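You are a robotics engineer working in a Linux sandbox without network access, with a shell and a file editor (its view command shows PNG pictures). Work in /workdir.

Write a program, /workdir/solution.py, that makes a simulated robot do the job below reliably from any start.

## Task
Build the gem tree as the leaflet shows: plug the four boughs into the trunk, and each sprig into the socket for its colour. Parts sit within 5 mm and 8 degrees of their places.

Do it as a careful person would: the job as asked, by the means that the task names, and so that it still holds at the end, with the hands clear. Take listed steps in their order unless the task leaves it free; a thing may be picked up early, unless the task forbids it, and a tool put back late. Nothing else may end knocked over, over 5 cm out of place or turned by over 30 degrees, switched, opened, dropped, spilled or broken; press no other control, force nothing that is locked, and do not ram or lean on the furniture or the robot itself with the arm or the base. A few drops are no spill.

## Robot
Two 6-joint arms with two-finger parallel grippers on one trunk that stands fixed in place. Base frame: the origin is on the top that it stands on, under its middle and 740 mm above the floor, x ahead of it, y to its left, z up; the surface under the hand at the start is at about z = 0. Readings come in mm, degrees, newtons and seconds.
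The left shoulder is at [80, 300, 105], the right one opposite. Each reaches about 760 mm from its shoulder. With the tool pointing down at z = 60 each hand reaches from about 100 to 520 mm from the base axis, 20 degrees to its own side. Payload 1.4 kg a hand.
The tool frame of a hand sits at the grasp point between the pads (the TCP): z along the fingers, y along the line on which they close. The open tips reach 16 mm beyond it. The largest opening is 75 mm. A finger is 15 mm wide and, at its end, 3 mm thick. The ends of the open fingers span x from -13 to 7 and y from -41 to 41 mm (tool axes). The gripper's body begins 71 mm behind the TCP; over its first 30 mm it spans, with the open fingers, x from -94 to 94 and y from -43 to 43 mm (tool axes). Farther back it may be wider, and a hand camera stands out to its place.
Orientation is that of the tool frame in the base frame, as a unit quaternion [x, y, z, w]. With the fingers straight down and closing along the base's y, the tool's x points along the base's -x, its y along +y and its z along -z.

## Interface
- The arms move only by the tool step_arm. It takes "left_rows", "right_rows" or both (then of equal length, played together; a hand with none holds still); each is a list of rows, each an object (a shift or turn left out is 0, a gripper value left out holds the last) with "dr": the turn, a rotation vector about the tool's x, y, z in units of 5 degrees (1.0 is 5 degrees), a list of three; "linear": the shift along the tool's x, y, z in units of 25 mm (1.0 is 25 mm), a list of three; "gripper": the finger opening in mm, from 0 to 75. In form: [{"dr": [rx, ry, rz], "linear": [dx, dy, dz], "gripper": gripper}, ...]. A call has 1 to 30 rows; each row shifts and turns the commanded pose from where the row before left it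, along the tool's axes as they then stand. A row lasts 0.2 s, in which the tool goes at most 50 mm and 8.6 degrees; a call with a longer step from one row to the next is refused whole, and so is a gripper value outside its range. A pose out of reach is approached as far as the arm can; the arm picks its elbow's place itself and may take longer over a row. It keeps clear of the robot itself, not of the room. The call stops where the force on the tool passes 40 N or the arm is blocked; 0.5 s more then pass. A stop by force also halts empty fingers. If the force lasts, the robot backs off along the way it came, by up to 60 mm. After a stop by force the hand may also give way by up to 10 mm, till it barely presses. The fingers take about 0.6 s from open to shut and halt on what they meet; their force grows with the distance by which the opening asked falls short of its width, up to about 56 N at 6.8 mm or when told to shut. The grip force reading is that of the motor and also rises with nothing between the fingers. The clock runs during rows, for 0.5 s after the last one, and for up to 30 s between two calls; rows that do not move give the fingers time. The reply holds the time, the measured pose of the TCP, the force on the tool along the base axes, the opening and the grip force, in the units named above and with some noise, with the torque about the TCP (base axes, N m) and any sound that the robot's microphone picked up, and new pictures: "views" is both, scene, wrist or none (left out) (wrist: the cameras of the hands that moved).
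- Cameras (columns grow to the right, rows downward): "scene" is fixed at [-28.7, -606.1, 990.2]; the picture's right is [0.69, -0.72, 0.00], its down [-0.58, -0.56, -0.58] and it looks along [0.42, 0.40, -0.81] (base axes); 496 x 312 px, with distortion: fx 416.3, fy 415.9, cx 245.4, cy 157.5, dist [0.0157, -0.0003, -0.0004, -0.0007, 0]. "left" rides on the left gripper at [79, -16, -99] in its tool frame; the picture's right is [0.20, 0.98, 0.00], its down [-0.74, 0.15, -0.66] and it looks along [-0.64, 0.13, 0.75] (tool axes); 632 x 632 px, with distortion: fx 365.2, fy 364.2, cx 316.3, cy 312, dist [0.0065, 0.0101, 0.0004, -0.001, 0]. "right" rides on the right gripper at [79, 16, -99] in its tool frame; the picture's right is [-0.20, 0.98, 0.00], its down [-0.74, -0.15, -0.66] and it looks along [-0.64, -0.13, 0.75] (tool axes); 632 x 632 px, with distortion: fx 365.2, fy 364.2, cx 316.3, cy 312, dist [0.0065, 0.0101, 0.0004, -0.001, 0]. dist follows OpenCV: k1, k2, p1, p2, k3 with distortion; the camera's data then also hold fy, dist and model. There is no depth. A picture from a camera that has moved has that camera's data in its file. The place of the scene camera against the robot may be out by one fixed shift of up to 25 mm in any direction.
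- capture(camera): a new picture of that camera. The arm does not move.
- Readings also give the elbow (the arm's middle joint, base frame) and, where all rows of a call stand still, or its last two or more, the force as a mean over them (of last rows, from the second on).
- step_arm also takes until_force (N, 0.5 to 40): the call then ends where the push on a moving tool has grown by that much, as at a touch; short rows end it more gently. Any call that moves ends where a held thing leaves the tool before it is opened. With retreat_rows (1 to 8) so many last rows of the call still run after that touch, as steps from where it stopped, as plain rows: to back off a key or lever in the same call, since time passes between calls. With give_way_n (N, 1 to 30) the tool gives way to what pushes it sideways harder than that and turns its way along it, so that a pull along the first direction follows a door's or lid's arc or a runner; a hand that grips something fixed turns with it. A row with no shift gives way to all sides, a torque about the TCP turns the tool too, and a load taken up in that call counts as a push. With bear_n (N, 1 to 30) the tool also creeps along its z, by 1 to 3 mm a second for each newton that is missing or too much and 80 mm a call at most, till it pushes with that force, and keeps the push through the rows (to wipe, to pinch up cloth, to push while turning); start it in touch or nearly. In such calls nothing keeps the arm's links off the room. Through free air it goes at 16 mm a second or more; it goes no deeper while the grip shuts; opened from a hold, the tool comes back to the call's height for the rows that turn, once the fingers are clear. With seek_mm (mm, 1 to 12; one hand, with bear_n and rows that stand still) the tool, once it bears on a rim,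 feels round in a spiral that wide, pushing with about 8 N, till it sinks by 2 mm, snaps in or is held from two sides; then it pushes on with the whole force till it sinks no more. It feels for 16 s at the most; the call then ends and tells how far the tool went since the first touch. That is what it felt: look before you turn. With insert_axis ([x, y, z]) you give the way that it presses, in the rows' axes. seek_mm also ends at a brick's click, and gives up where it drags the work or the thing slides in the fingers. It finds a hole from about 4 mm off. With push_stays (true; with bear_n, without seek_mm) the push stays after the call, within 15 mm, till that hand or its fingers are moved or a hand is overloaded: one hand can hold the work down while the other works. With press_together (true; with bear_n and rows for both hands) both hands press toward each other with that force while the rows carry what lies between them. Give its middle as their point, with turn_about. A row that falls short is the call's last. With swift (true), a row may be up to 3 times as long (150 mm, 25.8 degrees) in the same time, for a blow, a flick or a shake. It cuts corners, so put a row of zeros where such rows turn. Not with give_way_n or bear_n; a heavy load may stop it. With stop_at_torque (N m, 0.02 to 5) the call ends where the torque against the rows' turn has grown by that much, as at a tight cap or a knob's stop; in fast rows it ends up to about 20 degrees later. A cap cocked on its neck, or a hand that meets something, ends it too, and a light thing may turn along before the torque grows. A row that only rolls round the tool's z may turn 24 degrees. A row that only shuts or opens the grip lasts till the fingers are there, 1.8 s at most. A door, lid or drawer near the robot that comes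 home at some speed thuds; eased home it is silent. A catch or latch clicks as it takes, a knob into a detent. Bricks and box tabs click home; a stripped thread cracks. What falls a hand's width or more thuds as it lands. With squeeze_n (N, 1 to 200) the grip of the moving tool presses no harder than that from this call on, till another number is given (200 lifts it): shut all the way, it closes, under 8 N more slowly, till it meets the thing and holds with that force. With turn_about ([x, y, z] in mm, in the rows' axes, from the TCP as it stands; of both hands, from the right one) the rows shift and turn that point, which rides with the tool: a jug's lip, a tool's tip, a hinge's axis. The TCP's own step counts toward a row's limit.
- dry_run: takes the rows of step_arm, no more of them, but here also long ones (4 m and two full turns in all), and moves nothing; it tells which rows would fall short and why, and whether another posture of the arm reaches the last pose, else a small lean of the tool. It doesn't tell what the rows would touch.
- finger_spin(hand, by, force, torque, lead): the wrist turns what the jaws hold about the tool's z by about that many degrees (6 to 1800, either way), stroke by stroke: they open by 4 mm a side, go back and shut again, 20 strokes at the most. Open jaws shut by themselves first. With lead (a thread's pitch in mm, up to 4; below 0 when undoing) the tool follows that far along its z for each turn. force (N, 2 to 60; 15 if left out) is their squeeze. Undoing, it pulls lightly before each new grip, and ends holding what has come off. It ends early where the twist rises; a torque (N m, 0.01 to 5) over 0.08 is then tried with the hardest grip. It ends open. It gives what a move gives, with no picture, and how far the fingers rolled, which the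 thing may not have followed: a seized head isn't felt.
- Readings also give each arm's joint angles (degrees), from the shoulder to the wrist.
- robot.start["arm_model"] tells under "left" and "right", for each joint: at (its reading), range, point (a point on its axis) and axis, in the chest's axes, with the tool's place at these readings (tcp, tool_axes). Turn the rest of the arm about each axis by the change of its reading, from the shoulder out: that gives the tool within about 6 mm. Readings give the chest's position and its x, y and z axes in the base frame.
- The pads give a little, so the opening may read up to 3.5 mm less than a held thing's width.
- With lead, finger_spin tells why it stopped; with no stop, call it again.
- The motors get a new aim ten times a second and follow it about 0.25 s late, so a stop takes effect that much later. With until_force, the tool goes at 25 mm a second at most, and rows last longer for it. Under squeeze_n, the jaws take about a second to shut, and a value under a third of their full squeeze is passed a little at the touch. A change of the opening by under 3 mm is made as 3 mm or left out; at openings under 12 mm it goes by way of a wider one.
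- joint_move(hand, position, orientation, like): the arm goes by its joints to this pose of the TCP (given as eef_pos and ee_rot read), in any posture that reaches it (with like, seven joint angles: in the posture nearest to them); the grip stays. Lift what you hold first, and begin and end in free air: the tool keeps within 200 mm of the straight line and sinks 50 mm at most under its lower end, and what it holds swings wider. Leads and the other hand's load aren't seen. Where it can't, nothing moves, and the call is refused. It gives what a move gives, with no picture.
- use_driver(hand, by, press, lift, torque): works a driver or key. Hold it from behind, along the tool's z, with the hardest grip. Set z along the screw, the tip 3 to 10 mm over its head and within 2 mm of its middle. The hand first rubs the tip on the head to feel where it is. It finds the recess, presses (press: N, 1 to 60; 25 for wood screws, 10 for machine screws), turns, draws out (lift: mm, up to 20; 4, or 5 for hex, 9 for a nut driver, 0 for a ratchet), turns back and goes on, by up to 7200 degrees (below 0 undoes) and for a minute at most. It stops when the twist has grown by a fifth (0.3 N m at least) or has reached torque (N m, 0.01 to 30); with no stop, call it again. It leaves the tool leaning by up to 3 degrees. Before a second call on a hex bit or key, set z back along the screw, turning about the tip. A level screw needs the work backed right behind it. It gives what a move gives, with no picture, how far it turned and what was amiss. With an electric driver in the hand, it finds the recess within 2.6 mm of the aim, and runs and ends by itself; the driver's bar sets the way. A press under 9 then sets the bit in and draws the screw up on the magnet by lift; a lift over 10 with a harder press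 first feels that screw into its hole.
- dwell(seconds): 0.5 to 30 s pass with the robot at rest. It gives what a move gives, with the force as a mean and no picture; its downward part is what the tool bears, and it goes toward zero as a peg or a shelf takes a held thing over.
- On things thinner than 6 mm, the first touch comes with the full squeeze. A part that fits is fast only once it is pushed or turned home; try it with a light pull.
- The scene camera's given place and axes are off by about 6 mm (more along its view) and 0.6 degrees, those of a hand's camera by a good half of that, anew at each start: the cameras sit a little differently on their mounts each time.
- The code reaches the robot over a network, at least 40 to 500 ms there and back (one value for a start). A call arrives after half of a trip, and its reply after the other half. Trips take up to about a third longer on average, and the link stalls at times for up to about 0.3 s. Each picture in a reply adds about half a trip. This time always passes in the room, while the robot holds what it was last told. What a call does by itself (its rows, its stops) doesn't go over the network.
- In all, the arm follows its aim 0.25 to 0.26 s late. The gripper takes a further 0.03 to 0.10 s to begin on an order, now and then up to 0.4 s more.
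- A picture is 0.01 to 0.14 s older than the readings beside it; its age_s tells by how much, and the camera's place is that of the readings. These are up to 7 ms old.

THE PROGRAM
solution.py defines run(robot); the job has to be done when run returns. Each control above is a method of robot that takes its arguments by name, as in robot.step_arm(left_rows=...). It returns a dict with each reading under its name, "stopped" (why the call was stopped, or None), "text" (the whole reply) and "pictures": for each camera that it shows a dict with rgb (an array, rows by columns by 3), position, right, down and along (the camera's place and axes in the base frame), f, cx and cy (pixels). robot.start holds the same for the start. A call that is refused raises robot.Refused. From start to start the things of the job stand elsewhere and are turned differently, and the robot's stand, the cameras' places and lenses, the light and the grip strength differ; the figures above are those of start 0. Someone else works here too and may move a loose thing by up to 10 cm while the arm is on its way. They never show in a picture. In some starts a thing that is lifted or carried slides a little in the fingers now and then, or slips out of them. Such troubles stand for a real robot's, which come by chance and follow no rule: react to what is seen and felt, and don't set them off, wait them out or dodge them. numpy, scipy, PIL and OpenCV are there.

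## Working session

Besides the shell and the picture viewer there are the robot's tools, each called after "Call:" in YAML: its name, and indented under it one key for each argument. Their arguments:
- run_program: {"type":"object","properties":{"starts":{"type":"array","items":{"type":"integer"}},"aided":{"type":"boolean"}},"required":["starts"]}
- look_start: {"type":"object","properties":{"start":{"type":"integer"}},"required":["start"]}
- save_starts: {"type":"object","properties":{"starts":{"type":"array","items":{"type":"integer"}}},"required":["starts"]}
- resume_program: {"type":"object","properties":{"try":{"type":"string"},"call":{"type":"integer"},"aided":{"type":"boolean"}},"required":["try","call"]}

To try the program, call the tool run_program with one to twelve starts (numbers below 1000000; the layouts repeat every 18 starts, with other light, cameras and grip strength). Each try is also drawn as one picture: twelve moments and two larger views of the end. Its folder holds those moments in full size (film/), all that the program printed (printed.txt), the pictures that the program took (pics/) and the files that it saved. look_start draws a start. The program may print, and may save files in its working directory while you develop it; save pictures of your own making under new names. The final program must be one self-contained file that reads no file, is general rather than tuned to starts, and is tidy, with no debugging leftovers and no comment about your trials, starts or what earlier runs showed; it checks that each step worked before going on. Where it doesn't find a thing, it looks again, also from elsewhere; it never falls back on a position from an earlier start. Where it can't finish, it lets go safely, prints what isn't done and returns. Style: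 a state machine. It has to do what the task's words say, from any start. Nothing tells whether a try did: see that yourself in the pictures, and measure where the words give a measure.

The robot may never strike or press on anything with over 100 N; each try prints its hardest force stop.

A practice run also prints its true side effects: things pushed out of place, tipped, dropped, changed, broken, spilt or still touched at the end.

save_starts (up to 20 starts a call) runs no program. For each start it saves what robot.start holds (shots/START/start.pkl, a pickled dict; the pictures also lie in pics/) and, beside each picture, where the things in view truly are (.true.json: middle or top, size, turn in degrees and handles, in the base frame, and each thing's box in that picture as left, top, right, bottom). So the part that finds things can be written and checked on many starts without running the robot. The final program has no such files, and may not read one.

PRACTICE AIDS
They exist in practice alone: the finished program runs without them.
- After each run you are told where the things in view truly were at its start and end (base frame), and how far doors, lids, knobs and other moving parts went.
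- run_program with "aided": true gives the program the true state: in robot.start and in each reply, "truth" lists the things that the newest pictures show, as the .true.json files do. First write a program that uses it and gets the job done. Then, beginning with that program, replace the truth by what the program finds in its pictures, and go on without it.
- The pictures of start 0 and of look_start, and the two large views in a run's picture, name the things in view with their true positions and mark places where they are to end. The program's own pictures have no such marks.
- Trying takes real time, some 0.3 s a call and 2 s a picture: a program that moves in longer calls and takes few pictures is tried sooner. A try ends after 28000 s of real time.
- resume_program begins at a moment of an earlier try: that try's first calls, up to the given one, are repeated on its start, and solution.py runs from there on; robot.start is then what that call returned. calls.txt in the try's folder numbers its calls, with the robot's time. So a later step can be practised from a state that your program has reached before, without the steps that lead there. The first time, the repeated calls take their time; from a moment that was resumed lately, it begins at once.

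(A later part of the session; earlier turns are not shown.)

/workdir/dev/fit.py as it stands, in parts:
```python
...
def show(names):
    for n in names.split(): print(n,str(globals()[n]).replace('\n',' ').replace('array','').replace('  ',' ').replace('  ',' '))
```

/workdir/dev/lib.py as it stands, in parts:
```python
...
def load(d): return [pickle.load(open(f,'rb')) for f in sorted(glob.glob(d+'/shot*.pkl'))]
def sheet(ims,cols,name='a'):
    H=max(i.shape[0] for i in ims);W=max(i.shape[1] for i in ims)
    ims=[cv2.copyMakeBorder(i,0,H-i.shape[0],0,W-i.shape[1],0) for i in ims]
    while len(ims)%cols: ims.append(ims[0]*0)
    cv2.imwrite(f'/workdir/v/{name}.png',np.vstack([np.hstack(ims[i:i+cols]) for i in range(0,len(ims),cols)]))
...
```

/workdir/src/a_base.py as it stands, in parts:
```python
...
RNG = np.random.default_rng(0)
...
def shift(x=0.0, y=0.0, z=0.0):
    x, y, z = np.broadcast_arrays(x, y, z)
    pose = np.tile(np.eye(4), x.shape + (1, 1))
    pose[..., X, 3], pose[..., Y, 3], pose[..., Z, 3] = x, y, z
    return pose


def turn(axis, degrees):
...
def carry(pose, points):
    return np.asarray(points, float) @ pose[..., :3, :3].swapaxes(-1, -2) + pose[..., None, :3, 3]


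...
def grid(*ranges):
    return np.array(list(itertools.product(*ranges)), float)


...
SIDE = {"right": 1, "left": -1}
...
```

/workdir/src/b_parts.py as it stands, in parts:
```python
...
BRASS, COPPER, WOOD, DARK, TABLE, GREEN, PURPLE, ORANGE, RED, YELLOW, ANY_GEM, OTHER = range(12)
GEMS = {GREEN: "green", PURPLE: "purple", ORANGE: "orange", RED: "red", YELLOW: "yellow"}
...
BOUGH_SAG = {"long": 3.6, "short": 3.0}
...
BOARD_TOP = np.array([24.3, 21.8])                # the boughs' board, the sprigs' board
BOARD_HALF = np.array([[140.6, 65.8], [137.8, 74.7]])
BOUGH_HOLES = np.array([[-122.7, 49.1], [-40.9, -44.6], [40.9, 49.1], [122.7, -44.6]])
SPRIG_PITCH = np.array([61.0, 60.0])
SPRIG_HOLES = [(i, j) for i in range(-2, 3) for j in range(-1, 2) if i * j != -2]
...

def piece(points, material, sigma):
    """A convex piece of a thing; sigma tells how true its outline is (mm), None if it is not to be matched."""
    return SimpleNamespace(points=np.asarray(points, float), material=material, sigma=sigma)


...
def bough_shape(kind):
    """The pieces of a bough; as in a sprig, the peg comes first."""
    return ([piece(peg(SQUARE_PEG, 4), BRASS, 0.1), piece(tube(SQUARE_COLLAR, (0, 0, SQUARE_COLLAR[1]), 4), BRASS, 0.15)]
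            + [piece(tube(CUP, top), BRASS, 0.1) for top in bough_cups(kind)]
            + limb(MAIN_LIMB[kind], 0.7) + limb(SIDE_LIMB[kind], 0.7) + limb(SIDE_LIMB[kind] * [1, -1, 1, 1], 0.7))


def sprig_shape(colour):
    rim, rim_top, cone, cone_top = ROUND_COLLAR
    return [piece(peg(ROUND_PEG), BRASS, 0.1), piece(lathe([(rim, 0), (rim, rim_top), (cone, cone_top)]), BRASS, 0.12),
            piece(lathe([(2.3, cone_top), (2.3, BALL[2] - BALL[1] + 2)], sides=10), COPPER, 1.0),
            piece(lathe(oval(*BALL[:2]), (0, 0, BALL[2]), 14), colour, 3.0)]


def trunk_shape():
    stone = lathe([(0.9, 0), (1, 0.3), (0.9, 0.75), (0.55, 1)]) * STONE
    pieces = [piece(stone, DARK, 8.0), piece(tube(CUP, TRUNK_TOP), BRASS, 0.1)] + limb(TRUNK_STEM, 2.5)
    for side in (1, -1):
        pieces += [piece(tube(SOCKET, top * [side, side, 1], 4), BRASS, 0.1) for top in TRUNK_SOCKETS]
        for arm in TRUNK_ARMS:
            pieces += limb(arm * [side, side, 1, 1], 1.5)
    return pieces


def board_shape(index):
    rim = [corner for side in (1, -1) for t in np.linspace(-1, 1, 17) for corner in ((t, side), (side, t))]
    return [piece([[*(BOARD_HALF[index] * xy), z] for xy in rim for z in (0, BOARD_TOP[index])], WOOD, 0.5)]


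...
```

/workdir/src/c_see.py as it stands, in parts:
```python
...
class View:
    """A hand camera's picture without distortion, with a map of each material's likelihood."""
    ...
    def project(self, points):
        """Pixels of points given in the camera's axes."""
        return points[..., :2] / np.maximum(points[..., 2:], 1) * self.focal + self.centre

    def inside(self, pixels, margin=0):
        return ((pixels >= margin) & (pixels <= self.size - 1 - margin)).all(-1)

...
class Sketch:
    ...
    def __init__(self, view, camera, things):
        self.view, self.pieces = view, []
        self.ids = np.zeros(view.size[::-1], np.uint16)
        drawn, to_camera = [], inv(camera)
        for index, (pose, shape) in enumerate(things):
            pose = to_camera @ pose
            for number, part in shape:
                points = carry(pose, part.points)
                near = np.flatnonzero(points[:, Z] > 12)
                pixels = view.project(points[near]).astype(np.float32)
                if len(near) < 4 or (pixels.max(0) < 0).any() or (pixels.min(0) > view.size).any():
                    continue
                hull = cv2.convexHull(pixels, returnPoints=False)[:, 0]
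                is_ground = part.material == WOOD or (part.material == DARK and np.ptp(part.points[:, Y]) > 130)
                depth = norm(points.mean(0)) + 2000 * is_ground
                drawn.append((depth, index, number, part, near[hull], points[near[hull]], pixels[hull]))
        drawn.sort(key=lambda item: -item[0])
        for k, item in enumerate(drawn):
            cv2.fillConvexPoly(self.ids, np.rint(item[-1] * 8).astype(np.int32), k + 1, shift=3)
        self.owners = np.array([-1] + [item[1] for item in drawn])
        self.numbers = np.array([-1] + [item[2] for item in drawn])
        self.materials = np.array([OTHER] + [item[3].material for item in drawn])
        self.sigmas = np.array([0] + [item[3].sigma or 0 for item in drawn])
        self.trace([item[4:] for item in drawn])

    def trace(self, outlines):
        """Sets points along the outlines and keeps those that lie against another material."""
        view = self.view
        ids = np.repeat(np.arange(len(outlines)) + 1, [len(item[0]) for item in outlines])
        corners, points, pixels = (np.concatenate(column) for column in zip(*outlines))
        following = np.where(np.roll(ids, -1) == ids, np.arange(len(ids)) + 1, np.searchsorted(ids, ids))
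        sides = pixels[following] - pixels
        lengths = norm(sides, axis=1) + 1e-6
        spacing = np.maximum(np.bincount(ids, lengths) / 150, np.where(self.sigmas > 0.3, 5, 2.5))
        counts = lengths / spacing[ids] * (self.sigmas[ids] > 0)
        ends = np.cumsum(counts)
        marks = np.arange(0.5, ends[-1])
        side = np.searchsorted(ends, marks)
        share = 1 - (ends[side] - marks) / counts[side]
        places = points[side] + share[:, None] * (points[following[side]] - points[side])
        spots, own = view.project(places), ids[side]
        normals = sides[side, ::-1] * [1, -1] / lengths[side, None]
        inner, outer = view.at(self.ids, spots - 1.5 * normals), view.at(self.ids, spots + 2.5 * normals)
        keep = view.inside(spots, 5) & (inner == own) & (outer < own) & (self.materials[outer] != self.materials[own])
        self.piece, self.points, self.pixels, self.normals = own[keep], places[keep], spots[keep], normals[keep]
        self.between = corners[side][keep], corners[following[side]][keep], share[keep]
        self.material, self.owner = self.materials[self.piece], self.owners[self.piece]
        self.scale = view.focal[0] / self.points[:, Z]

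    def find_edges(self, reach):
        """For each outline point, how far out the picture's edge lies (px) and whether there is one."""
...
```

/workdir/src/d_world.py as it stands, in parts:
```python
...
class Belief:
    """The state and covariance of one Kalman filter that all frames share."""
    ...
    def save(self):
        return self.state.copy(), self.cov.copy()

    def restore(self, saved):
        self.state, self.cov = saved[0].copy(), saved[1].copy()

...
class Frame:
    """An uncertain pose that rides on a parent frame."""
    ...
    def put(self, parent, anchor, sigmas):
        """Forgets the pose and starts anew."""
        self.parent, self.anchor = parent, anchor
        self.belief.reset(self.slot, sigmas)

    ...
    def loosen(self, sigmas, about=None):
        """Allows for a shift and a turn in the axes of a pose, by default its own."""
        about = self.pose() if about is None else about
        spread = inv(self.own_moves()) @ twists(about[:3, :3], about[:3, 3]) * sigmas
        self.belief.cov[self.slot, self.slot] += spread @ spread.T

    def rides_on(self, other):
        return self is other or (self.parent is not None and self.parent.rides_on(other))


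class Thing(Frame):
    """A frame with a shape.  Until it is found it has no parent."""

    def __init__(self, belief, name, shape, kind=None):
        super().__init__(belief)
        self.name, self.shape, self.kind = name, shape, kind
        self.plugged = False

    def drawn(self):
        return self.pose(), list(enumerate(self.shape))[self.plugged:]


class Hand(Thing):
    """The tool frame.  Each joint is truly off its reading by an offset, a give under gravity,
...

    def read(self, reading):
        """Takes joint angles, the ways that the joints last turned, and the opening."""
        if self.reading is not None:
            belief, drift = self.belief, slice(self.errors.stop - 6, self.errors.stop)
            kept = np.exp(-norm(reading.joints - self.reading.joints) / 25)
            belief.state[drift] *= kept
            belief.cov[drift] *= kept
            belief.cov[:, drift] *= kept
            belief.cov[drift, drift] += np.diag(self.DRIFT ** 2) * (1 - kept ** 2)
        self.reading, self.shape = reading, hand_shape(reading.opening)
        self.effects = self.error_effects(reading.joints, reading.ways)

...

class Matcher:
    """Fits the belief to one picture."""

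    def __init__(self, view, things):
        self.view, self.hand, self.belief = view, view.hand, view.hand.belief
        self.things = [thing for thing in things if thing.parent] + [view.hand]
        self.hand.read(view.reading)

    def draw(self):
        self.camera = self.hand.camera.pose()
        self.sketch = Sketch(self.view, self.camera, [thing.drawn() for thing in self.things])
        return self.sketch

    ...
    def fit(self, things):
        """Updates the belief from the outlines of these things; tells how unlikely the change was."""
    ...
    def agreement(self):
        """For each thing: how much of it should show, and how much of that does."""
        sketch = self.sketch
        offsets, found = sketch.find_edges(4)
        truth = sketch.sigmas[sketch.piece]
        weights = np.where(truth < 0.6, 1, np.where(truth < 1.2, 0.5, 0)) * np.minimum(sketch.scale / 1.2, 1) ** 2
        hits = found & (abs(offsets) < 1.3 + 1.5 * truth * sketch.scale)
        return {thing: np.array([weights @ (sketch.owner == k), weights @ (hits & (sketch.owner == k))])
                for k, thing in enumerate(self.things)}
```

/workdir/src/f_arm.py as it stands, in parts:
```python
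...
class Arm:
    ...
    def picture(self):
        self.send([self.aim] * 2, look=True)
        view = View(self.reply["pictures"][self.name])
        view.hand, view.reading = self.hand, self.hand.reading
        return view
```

```bash
cd /workdir/src; python3 - <<'E'
s=open('d_world.py').read()
s=s.replace('''    """A frame with a shape.  Until it is found it has no parent."""
''','''    """A frame with a shape.  While its place is unknown it has no parent."""
''')
s=s.replace('''    def drawn(self):
''','''    def known(self):
        return self.parent is not None and (not isinstance(self.parent, Thing) or self.parent.known())

    def drawn(self):
''')
s=s.replace('''    def read(self, reading):
''','''    def known(self):
        return True

    def read(self, reading):
''')
s=s.replace("if thing.parent] + [view.hand]","if thing.known()] + [view.hand]")
s=s.replace('''        self.hand.read(view.reading)

    def draw(self):
''','''
    def draw(self):
        self.hand.read(self.view.reading)
''')
s=s.replace('''        return {thing: np.array([weights @ (sketch.owner == k), weights @ (hits & (sketch.owner == k))])
                for k, thing in enumerate(self.things)}
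''','''        due, seen = (np.bincount(sketch.owner, w, len(self.things)) for w in (weights, weights * hits))
        return Agreement(zip(self.things, np.column_stack([due, seen])))
''')
s=s.replace('''class Matcher:
''','''class Agreement(dict):
    """For each thing, how much of its outline is due in a picture and how much of that is there."""

    def due(self, things):
        return sum(self[thing][0] for thing in things if thing in self)

    def share(self, things):
        return sum(self[thing][1] for thing in things if thing in self) / (self.due(things) + 1)


class Matcher:
''')
s=s.replace('''        """For each thing: how much of it should show, and how much of that does."""
''','')
s+='''

class World:
    """All things of the job, and the ways to find them and to follow them."""

    IN_HOLE = {"long": [0.3, 0.3, 0.2, 1, 0.7, 1.5], "short": [0.3, 0.3, 0.2, 1, 0.7, 1.5], "sprig": [0.3, 0.3, 0.2, 1, 1, 0]}

    def __init__(self):
        belief = self.belief = Belief()
        self.table = Frame(belief)
        stand = Frame(belief, sigmas=[0, 0, 4, 1, 1, 0])
        self.hands = {name: Hand(belief, name, stand) for name in SIDE}
        self.trunk = Thing(belief, "trunk", trunk_shape())
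        self.bough_board = Thing(belief, "board of boughs", board_shape(0))
        self.sprig_board = Thing(belief, "board of sprigs", board_shape(1))
        self.bases = [self.sprig_board, self.bough_board, self.trunk]
        self.boughs, self.sprigs = [], []
        for hole, kind, heading in zip(BOUGH_HOLES, ["long", "short"] * 2, [-90, 90] * 2):
            self.boughs.append(Thing(belief, f"{kind} bough", bough_shape(kind), kind))
            self.plug(self.boughs[-1], self.bough_board, shift(*hole, BOARD_TOP[0]) @ turn(Z, heading))
        for hole in SPRIG_HOLES:
            self.sprigs.append(Thing(belief, "sprig", sprig_shape(ANY_GEM), "sprig"))
            self.plug(self.sprigs[-1], self.sprig_board, shift(*(SPRIG_PITCH * hole), BOARD_TOP[1]))
        self.things = self.bases + self.boughs + self.sprigs
        self.colour_votes = np.zeros((len(self.sprigs), len(GEMS)))

    def plug(self, part, holder, seat):
        part.put(holder, seat @ turn(Y, BOUGH_SAG.get(part.kind, 0.0)), self.IN_HOLE[part.kind])
        part.plugged = True

    def family(self, head):
        return [thing for thing in self.things if thing.rides_on(head)]

    def observe(self, view, doubts=None):
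        """Fits all things to a picture.  A thing that disagrees with it is given the leeway named in doubts
        and fitted again; if that doesn't help it is left out.  Tells the agreement, and what was left out."""
        belief, matcher = self.belief, Matcher(view, self.things)
        doubts = {**{base: [40, 40, 0, 0, 0, 8] for base in self.bases}, **(doubts or {})}
        matcher.draw()
        sizes = {thing: matcher.chosen(matcher.family(thing)).sum() for thing in matcher.things}
        things = sorted(matcher.things, key=lambda thing: (thing is not view.hand, -sizes[thing]))
        prior, missing = belief.save(), []
        surprise, agreement = matcher.fit(things), matcher.agreement()
        for thing in [thing for thing in things if thing in doubts]:
            family = [other for other in matcher.family(thing) if other in things]
            share = agreement.share(family)
            if agreement.due(family) < 25 or (share > 0.6 and surprise < 6):
                continue
            fitted = belief.save()
            belief.restore(prior)
            thing.loosen(doubts[thing])
            loosened = belief.save()
            new_surprise, new = matcher.fit(things), matcher.agreement()
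            gain = new.share(family) - share + 0.02 * max(surprise - max(new_surprise, 3), 0)
            if new.share(family) > 0.55 and new.due(family) > 0.5 * agreement.due(family) and gain > 0.12:
                prior, surprise, agreement = loosened, new_surprise, new
            elif share < 0.35:
                missing.append(thing)
                things = [other for other in things if other not in family]
                belief.restore(prior)
                surprise, agreement = matcher.fit(things), matcher.agreement()
            else:
                belief.restore(fitted)
        agreement.sketch, agreement.missing = matcher.draw(), missing
        agreement.gems = self.gems_seen(matcher)
        view.camera = matcher.camera
        return agreement

    def gems_seen(self, matcher):
        """For each sprig, the pixels due to its ball and how many of them show each colour."""
        sketch = matcher.sketch
        owners = np.where(sketch.materials >= GREEN, sketch.owners + 1, 0)[sketch.ids].ravel()
        layers = [None] + [matcher.view.maps[gem].ravel() for gem in GEMS]
        counts = np.array([np.bincount(owners, layer, len(matcher.things) + 1)[1:] for layer in layers]).T
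        return {thing: count for thing, count in zip(matcher.things, counts) if thing.kind == "sprig"}

    def probes(self, thing):
        """Points of a thing and of the table round it, with the materials that they should show."""
        points, materials = [], []
        for member in self.family(thing):
            local = inv(thing.pose()) @ member.pose()
            for part in member.shape[member.plugged:]:
                middle = part.points.mean(0)
                spots = [middle]
                if part.ground:
                    rim = part.points[RNG.integers(len(part.points), size=60)]
                    top = np.ones(30) * part.points[:, Z].max()
                    spots = np.column_stack([rim[:30, :2] * RNG.uniform(0.4, 0.9, (30, 1)), top])
                    points += list((rim[30:] * [1, 1, 0]) * (1 + 30 / norm(rim[30:, :2], axis=1, keepdims=True)))
                    materials += [TABLE] * 30
                points += list(carry(local, spots))
                materials += [part.material] * len(spots)
        chosen = RNG.permutation(len(points))
        chosen = np.concatenate([chosen[np.array(materials)[chosen] == m][:20] for m in set(materials)])
        return np.array(points)[chosen], np.array(materials)[chosen]

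    def likely_poses(self, thing, views, poses, blur):
        """Tries the poses against the pictures' colours, and gives the best few that differ."""
        thing.parent = None
        sights = []
        for view in views:
            sketch = Matcher(view, self.things).draw()
            free = (sketch.grounds | (sketch.owners < 0))[sketch.ids].astype(np.uint8)
            free = cv2.erode(free, np.ones((9, 9)))
            maps = np.array([np.sqrt(cv2.GaussianBlur(m * free, (0, 0), blur)) for m in view.maps])
            sights.append((view, inv(view.hand.camera.pose()), free, maps))
        points, materials = self.probes(thing)
        groups = np.array([(materials == m) / np.sum(materials == m) for m in set(materials)]).T

        def merit(poses):
            total, count = np.zeros((2, len(poses), len(points)))
            for view, to_camera, free, maps in sights:
                near = view.inside(view.project((to_camera @ poses)[:, :3, 3]), -200)
                pixels = view.project(carry(to_camera @ poses[near], points))
                cells = np.clip(pixels, 0, view.size - 1).astype(int)
                valid = view.inside(pixels) * free[cells[..., 1], cells[..., 0]]
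                total[near] += valid * maps[materials, cells[..., 1], cells[..., 0]]
                count[near] += valid
            return np.log((total + 0.03) / (count + 0.3) @ groups + 0.02).sum(1)

        for step in (10, 5, 3):
            poses = np.repeat(poses[np.argsort(-merit(poses))[:150]], 10, 0)
            x, y, heading = RNG.normal(0, step, (3, len(poses)))
            poses = shift(*(poses[:, :2, 3].T + [x, y])) @ turn(Z, 0.7 * heading) @ shift(*-poses[:, :2, 3].T) @ poses
        poses, best = poses[np.argsort(-merit(poses))], []
        while len(poses) and len(best) < 4:
            best.append(poses[0])
            poses = poses[norm(carry(poses, points) - carry(poses[0], points), axis=2).mean(1) > 25]
        return best

    def find(self, thing, views, poses, sigmas, blur):
        """Looks for a thing near these poses in these pictures; tells whether its outline was found."""
        before, best, best_merit = self.belief.save(), None, 0
        for pose in self.likely_poses(thing, views, poses, blur):
            self.belief.restore(before)
            thing.put(self.table, pose, sigmas)
            family, matchers = self.family(thing), [Matcher(view, self.things) for view in views]
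            matchers.sort(key=lambda matcher: -matcher.draw().weights[matcher.chosen(family)].sum())
            counts = np.zeros(2)
            for matcher in matchers[:3]:
                matcher.fit([matcher.hand] + family)
                counts += sum(matcher.agreement()[member] for member in family)
            merit = counts[1] - 0.55 * counts[0] - 10
            if merit > best_merit:
                best, best_merit = (pose, self.belief.save()), merit
        self.belief.restore(best[1] if best else before)
        thing.parent, thing.anchor = (self.table, best[0]) if best else (None, np.eye(4))
        return thing.known()

    def find_base(self, base, views):
        x, y, heading = grid(range(0, 720, 25), range(-850, 600, 25), range(0, 360, 20)).T
        return self.find(base, views, shift(x, y) @ turn(Z, heading), [15, 15, 0, 0, 0, 7], 5)
'''
s=s.replace('''        weights = np.where(truth < 0.6, 1, np.where(truth < 1.2, 0.5, 0)) * np.minimum(sketch.scale / 1.2, 1) ** 2
''','').replace("for w in (weights, weights * hits))","for w in (sketch.weights, sketch.weights * hits))")
open('d_world.py','w').write(s)
s=open('c_see.py').read()
s=s.replace('''                is_ground = part.material == WOOD or (part.material == DARK and np.ptp(part.points[:, Y]) > 130)
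                depth = norm(points.mean(0)) + 2000 * is_ground
''','''                depth = norm(points.mean(0)) + 2000 * part.ground
''')
s=s.replace('''        self.sigmas = np.array([0] +''','''        self.grounds = np.array([False] + [item[3].ground for item in drawn])
        self.sigmas = np.array([0] +''')
s=s.replace('''        self.scale = view.focal[0] / self.points[:, Z]
''','''        self.scale = view.focal[0] / self.points[:, Z]
        self.weights = np.interp(self.sigmas[self.piece], [0.5, 0.7, 1.5], [1, 0.5, 0]) * np.minimum(self.scale / 1.2, 1) ** 2
''').replace("self.view, self.pieces = view, []","self.view = view")
open('c_see.py','w').write(s)
s=open('b_parts.py').read()
s=s.replace("def piece(points, material, sigma):","def piece(points, material, sigma, ground=False):").replace("material=material, sigma=sigma)","material=material, sigma=sigma, ground=ground)")
s=s.replace("piece(stone, DARK, 8.0)","piece(stone, DARK, 8.0, ground=True)").replace("    return [piece([[*(BOARD_HALF[index] * xy), z] for xy in rim for z in (0, BOARD_TOP[index])], WOOD, 0.5)]","    points = [[*(BOARD_HALF[index] * xy), z] for xy in rim for z in (0, BOARD_TOP[index])]\n    return [piece(points, WOOD, 0.5, ground=True)]")
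open('b_parts.py','w').write(s)
E
cat >> ../dev/lib.py <<'E'
def mkview(s,W):
    v=View(s['pic']);v.hand=W.hands[s['hand']];v.reading=s['reading'];return v
def xyh(t): p=t.pose();return np.r_[p[:3,3],np.degrees(np.arctan2(p[1,0],p[0,0]))].round(1)
E
cat > ../dev/t.py <<'E'
from lib import *
ims=[]
for k in (0,1,5,6):
    W=World();V=[mkview(s,W) for s in load(f'../runs/007_start{k}')]
    for b in W.bases:
        t=time.time();print(k,b.name,W.find_base(b,V),xyh(b),round(time.time()-t,1))
    for v in V:
        a=W.observe(v);print('   ',[(int(a.due(W.family(b))),round(float(a.share(W.family(b))),2)) for b in W.bases],[m.name for m in a.missing])
        ims.append(draw(a.sketch,size=316,reach=3)[90:])
    print([xyh(b) for b in W.bases],W.belief.state[6:12])
sheet(ims[0:5]+ims[7:8]+ims[8:13]+ims[15:16]+ims[16:21]+ims[23:24]+ims[24:29]+ims[31:],6)
E
cd ../dev; python3 t.py
```

```text
0 board of sprigs False [0. 0. 0. 0.] 4.0
0 board of boughs True [ 491.3 -457.5   -0.    -8.2] 3.8
0 trunk True [ 409.7 -199.2   -0.  -105.6] 3.0
    [(0, 0.0), (313, 0.91), (112, 0.8)] []
    [(0, 0.0), (321, 0.91), (0, 0.0)] []
    [(0, 0.0), (34, 0.86), (0, 0.0)] []
    [(0, 0.0), (0, 0.0), (138, 0.77)] []
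    [(0, 0.0), (0, 0.0), (0, 0.0)] []
    [(0, 0.0), (0, 0.0), (0, 0.0)] []
    [(0, 0.0), (33, 0.91), (35, 0.92)] []
    [(0, 0.0), (19, 0.85), (24, 0.91)] []
[array([0., 0., 0., 0.]), array([ 496.8, -445. ,    0. ,   -6.5]), array([ 408.5, -193.9,   -0. , -104.7])] [ 0.   -0.   -2.67  0.35 -1.06 -0.  ]
1 board of sprigs True [ 263.8   33.7   -0.  -154.2] 4.9
1 board of boughs True [ 349.4 -486.9   -0.   -19.5] 3.0
1 trunk True [ 349.6 -217.7   -0.  -128.7] 2.7
    [(0, 0.0), (388, 0.91), (140, 0.95)] []
    [(0, 0.0), (421, 0.88), (0, 0.0)] []
    [(0, 0.0), (264, 0.92), (0, 0.0)] []
    [(136, 0.78), (0, 0.0), (125, 0.91)] []
    [(139, 0.83), (0, 0.0), (0, 0.0)] []
    [(30, 0.93), (0, 0.0), (0, 0.0)] []
    [(142, 0.86), (18, 0.8), (47, 0.8)] []
    [(195, 0.93), (26, 0.82), (25, 0.78)] []
[array([ 261.6,   38.6,   -0. , -154.4]), array([ 349.1, -489.9,   -0. ,  -20. ]), array([ 349.6, -220.8,   -0. , -129.1])] [ 0.   -0.   -3.71 -0.16 -0.92 -0.  ]
5 board of sprigs True [ 233.6  -64.7   -0.  -158.5] 4.8
5 board of boughs True [ 453.9 -564.2    0.     5.1] 3.3
5 trunk True [ 349.5 -342.5    0.   101.7] 2.6
    [(9, 0.91), (189, 0.93), (159, 0.81)] []
    [(0, 0.0), (180, 0.9), (200, 0.73)] []
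    [(0, 0.0), (263, 0.91), (0, 0.0)] []
    [(98, 0.79), (0, 0.0), (32, 0.91)] []
    [(125, 0.67), (0, 0.0), (0, 0.0)] []
    [(0, 0.0), (0, 0.0), (0, 0.0)] []
    [(107, 0.79), (17, 0.72), (26, 0.83)] []
    [(126, 0.89), (16, 0.72), (13, 0.76)] []
[array([ 236.3,  -63.4,    0. , -157.9]), array([ 453. , -564.8,    0. ,    5. ]), array([ 349.6, -342.8,    0. ,  101.9])] [ 0.    0.   -2.64 -0.01 -0.74  0.  ]
6 board of sprigs True [ 215.8 -136.8    0.   -13.7] 4.0
6 board of boughs True [ 278.7 -674.9   -0.    15.7] 3.1
6 trunk True [ 248.  -440.1   -0.   110.5] 2.4
    [(33, 0.94), (32, 0.85), (212, 0.85)] []
    [(0, 0.0), (235, 0.91), (186, 0.76)] []
    [(0, 0.0), (242, 0.93), (100, 0.94)] []
    [(69, 0.91), (0, 0.0), (0, 0.0)] []
    [(99, 0.85), (0, 0.0), (0, 0.0)] []
    [(0, 0.0), (0, 0.0), (0, 0.0)] []
    [(93, 0.73), (2, 0.65), (0, 0.0)] []
    [(89, 0.69), (7, 0.61), (11, 0.74)] []
[array([ 211.8, -138.3,   -0. ,  -14.1]), array([ 279.1, -675.3,   -0. ,   15.7]), array([ 248.2, -439.9,   -0. ,  110.4])] [ 0.    0.   -2.92  0.05 -0.75 -0.  ]
```

View /workdir/v/a.png

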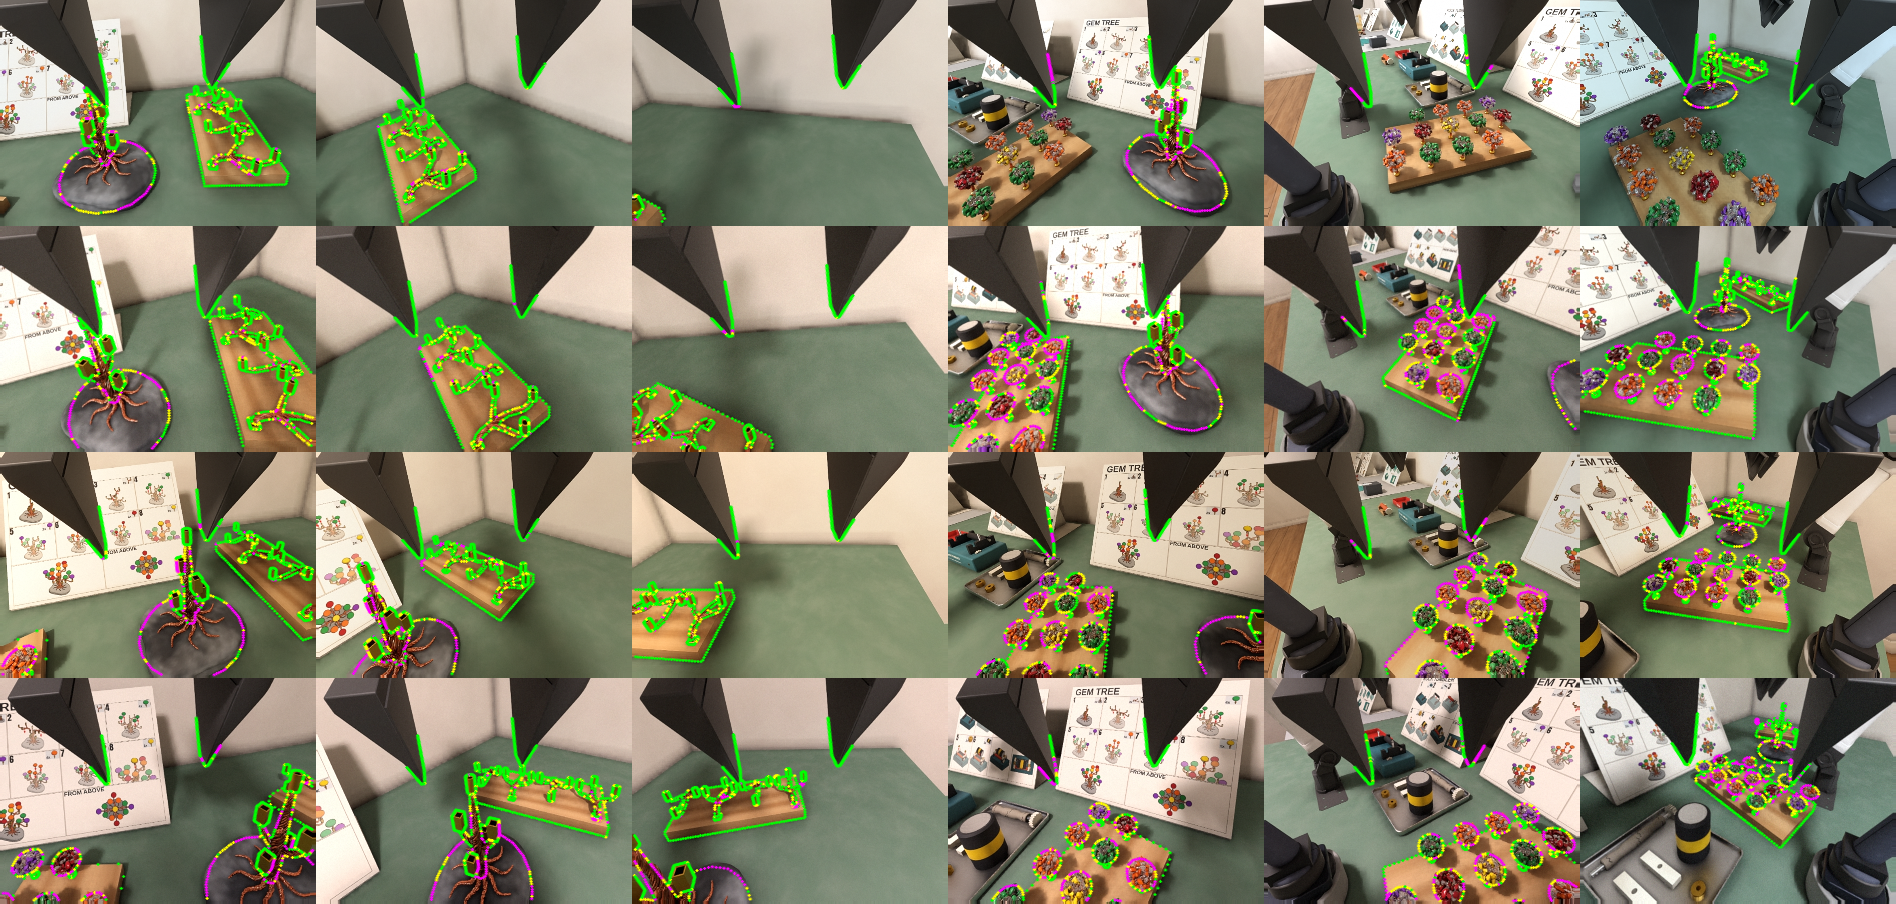

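```bash
cd /workdir/dev; cat > t.py <<'E'
from lib import *
def uv(c): c=np.log(np.array(c,float)+1);return np.array([c[0]-c[1],c[1]-c[2],np.exp(c[1])/100])
for k in (0,6):
    for s in load(f'../runs/007_start{k}'):
        v=View(s['pic']);rgb=v.rgb;g=np.median(rgb[540:620:2,220:420:2].reshape(-1,3),0)
        f=lambda m:uv(np.median(rgb[:300][v.maps[m][:300]>.6],0)) if (v.maps[m][:300]>.6).sum()>300 else np.zeros(3)
        print(k,s['hand'][0],'grip',uv(g),'table',f(TABLE),'wood',f(WOOD),'mean',uv(rgb.reshape(-1,3).mean(0)))
E
python3 t.py
```

```text
0 r grip [0.06 0.09 0.48] table [-0.15  0.2   1.16] wood [0.32 0.46 1.13] mean [0.03 0.12 1.21]
0 r grip [0.08 0.15 0.35] table [-0.16  0.22  1.08] wood [0.33 0.47 1.18] mean [0.04 0.13 1.2 ]
0 r grip [0.06 0.04 0.53] table [-0.16  0.2   1.15] wood [0.3  0.47 0.96] mean [0.   0.11 1.22]
0 r grip [0.07 0.14 0.39] table [-0.16  0.2   1.16] wood [0.35 0.47 0.88] mean [0.04 0.12 1.17]
0 r grip [0.1  0.13 0.4 ] table [-0.14  0.18  1.49] wood [0.37 0.49 0.9 ] mean [0.02 0.12 1.22]
0 l grip [-0.13 -0.06  0.5 ] table [-0.37  0.09  1.04] wood [0.17 0.37 1.16] mean [-0.14  0.01  1.28]
0 l grip [-0.14  0.03  0.31] table [-0.32  0.13  1.06] wood [0.18 0.4  1.19] mean [-0.1   0.06  1.14]
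0 l grip [-0.16 -0.04  0.48] table [-0.32  0.12  1.11] wood [0.18 0.39 1.18] mean [-0.1   0.06  1.05]
6 r grip [0.13 0.03 0.36] table [-0.12  0.19  0.88] wood [0.37 0.44 1.15] mean [0.11 0.11 1.12]
6 r grip [0.14 0.12 0.26] table [-0.12  0.17  1.2 ] wood [0.37 0.45 1.18] mean [0.09 0.12 1.19]
6 r grip [0.12 0.02 0.46] table [-0.11  0.16  1.32] wood [0.39 0.47 0.91] mean [0.06 0.13 1.15]
6 r grip [0.14 0.05 0.4 ] table [-0.12  0.19  0.97] wood [0.39 0.42 1.23] mean [0.1  0.12 1.23]
6 r grip [0.18 0.08 0.25] table [-0.1   0.14  1.37] wood [0.4  0.45 0.97] mean [0.11 0.12 1.07]
6 l grip [0.   0.04 0.28] table [-0.22  0.11  1.22] wood [0.24 0.53 0.76] mean [0.01 0.04 1.24]
6 l grip [0.   0.08 0.27] table [-0.22  0.09  0.92] wood [0.3  0.47 1.01] mean [0.01 0.06 1.15]
6 l grip [0.  0.  0.3] table [-0.21  0.12  1.25] wood [0.29 0.39 1.11] mean [0.   0.07 1.02]
```

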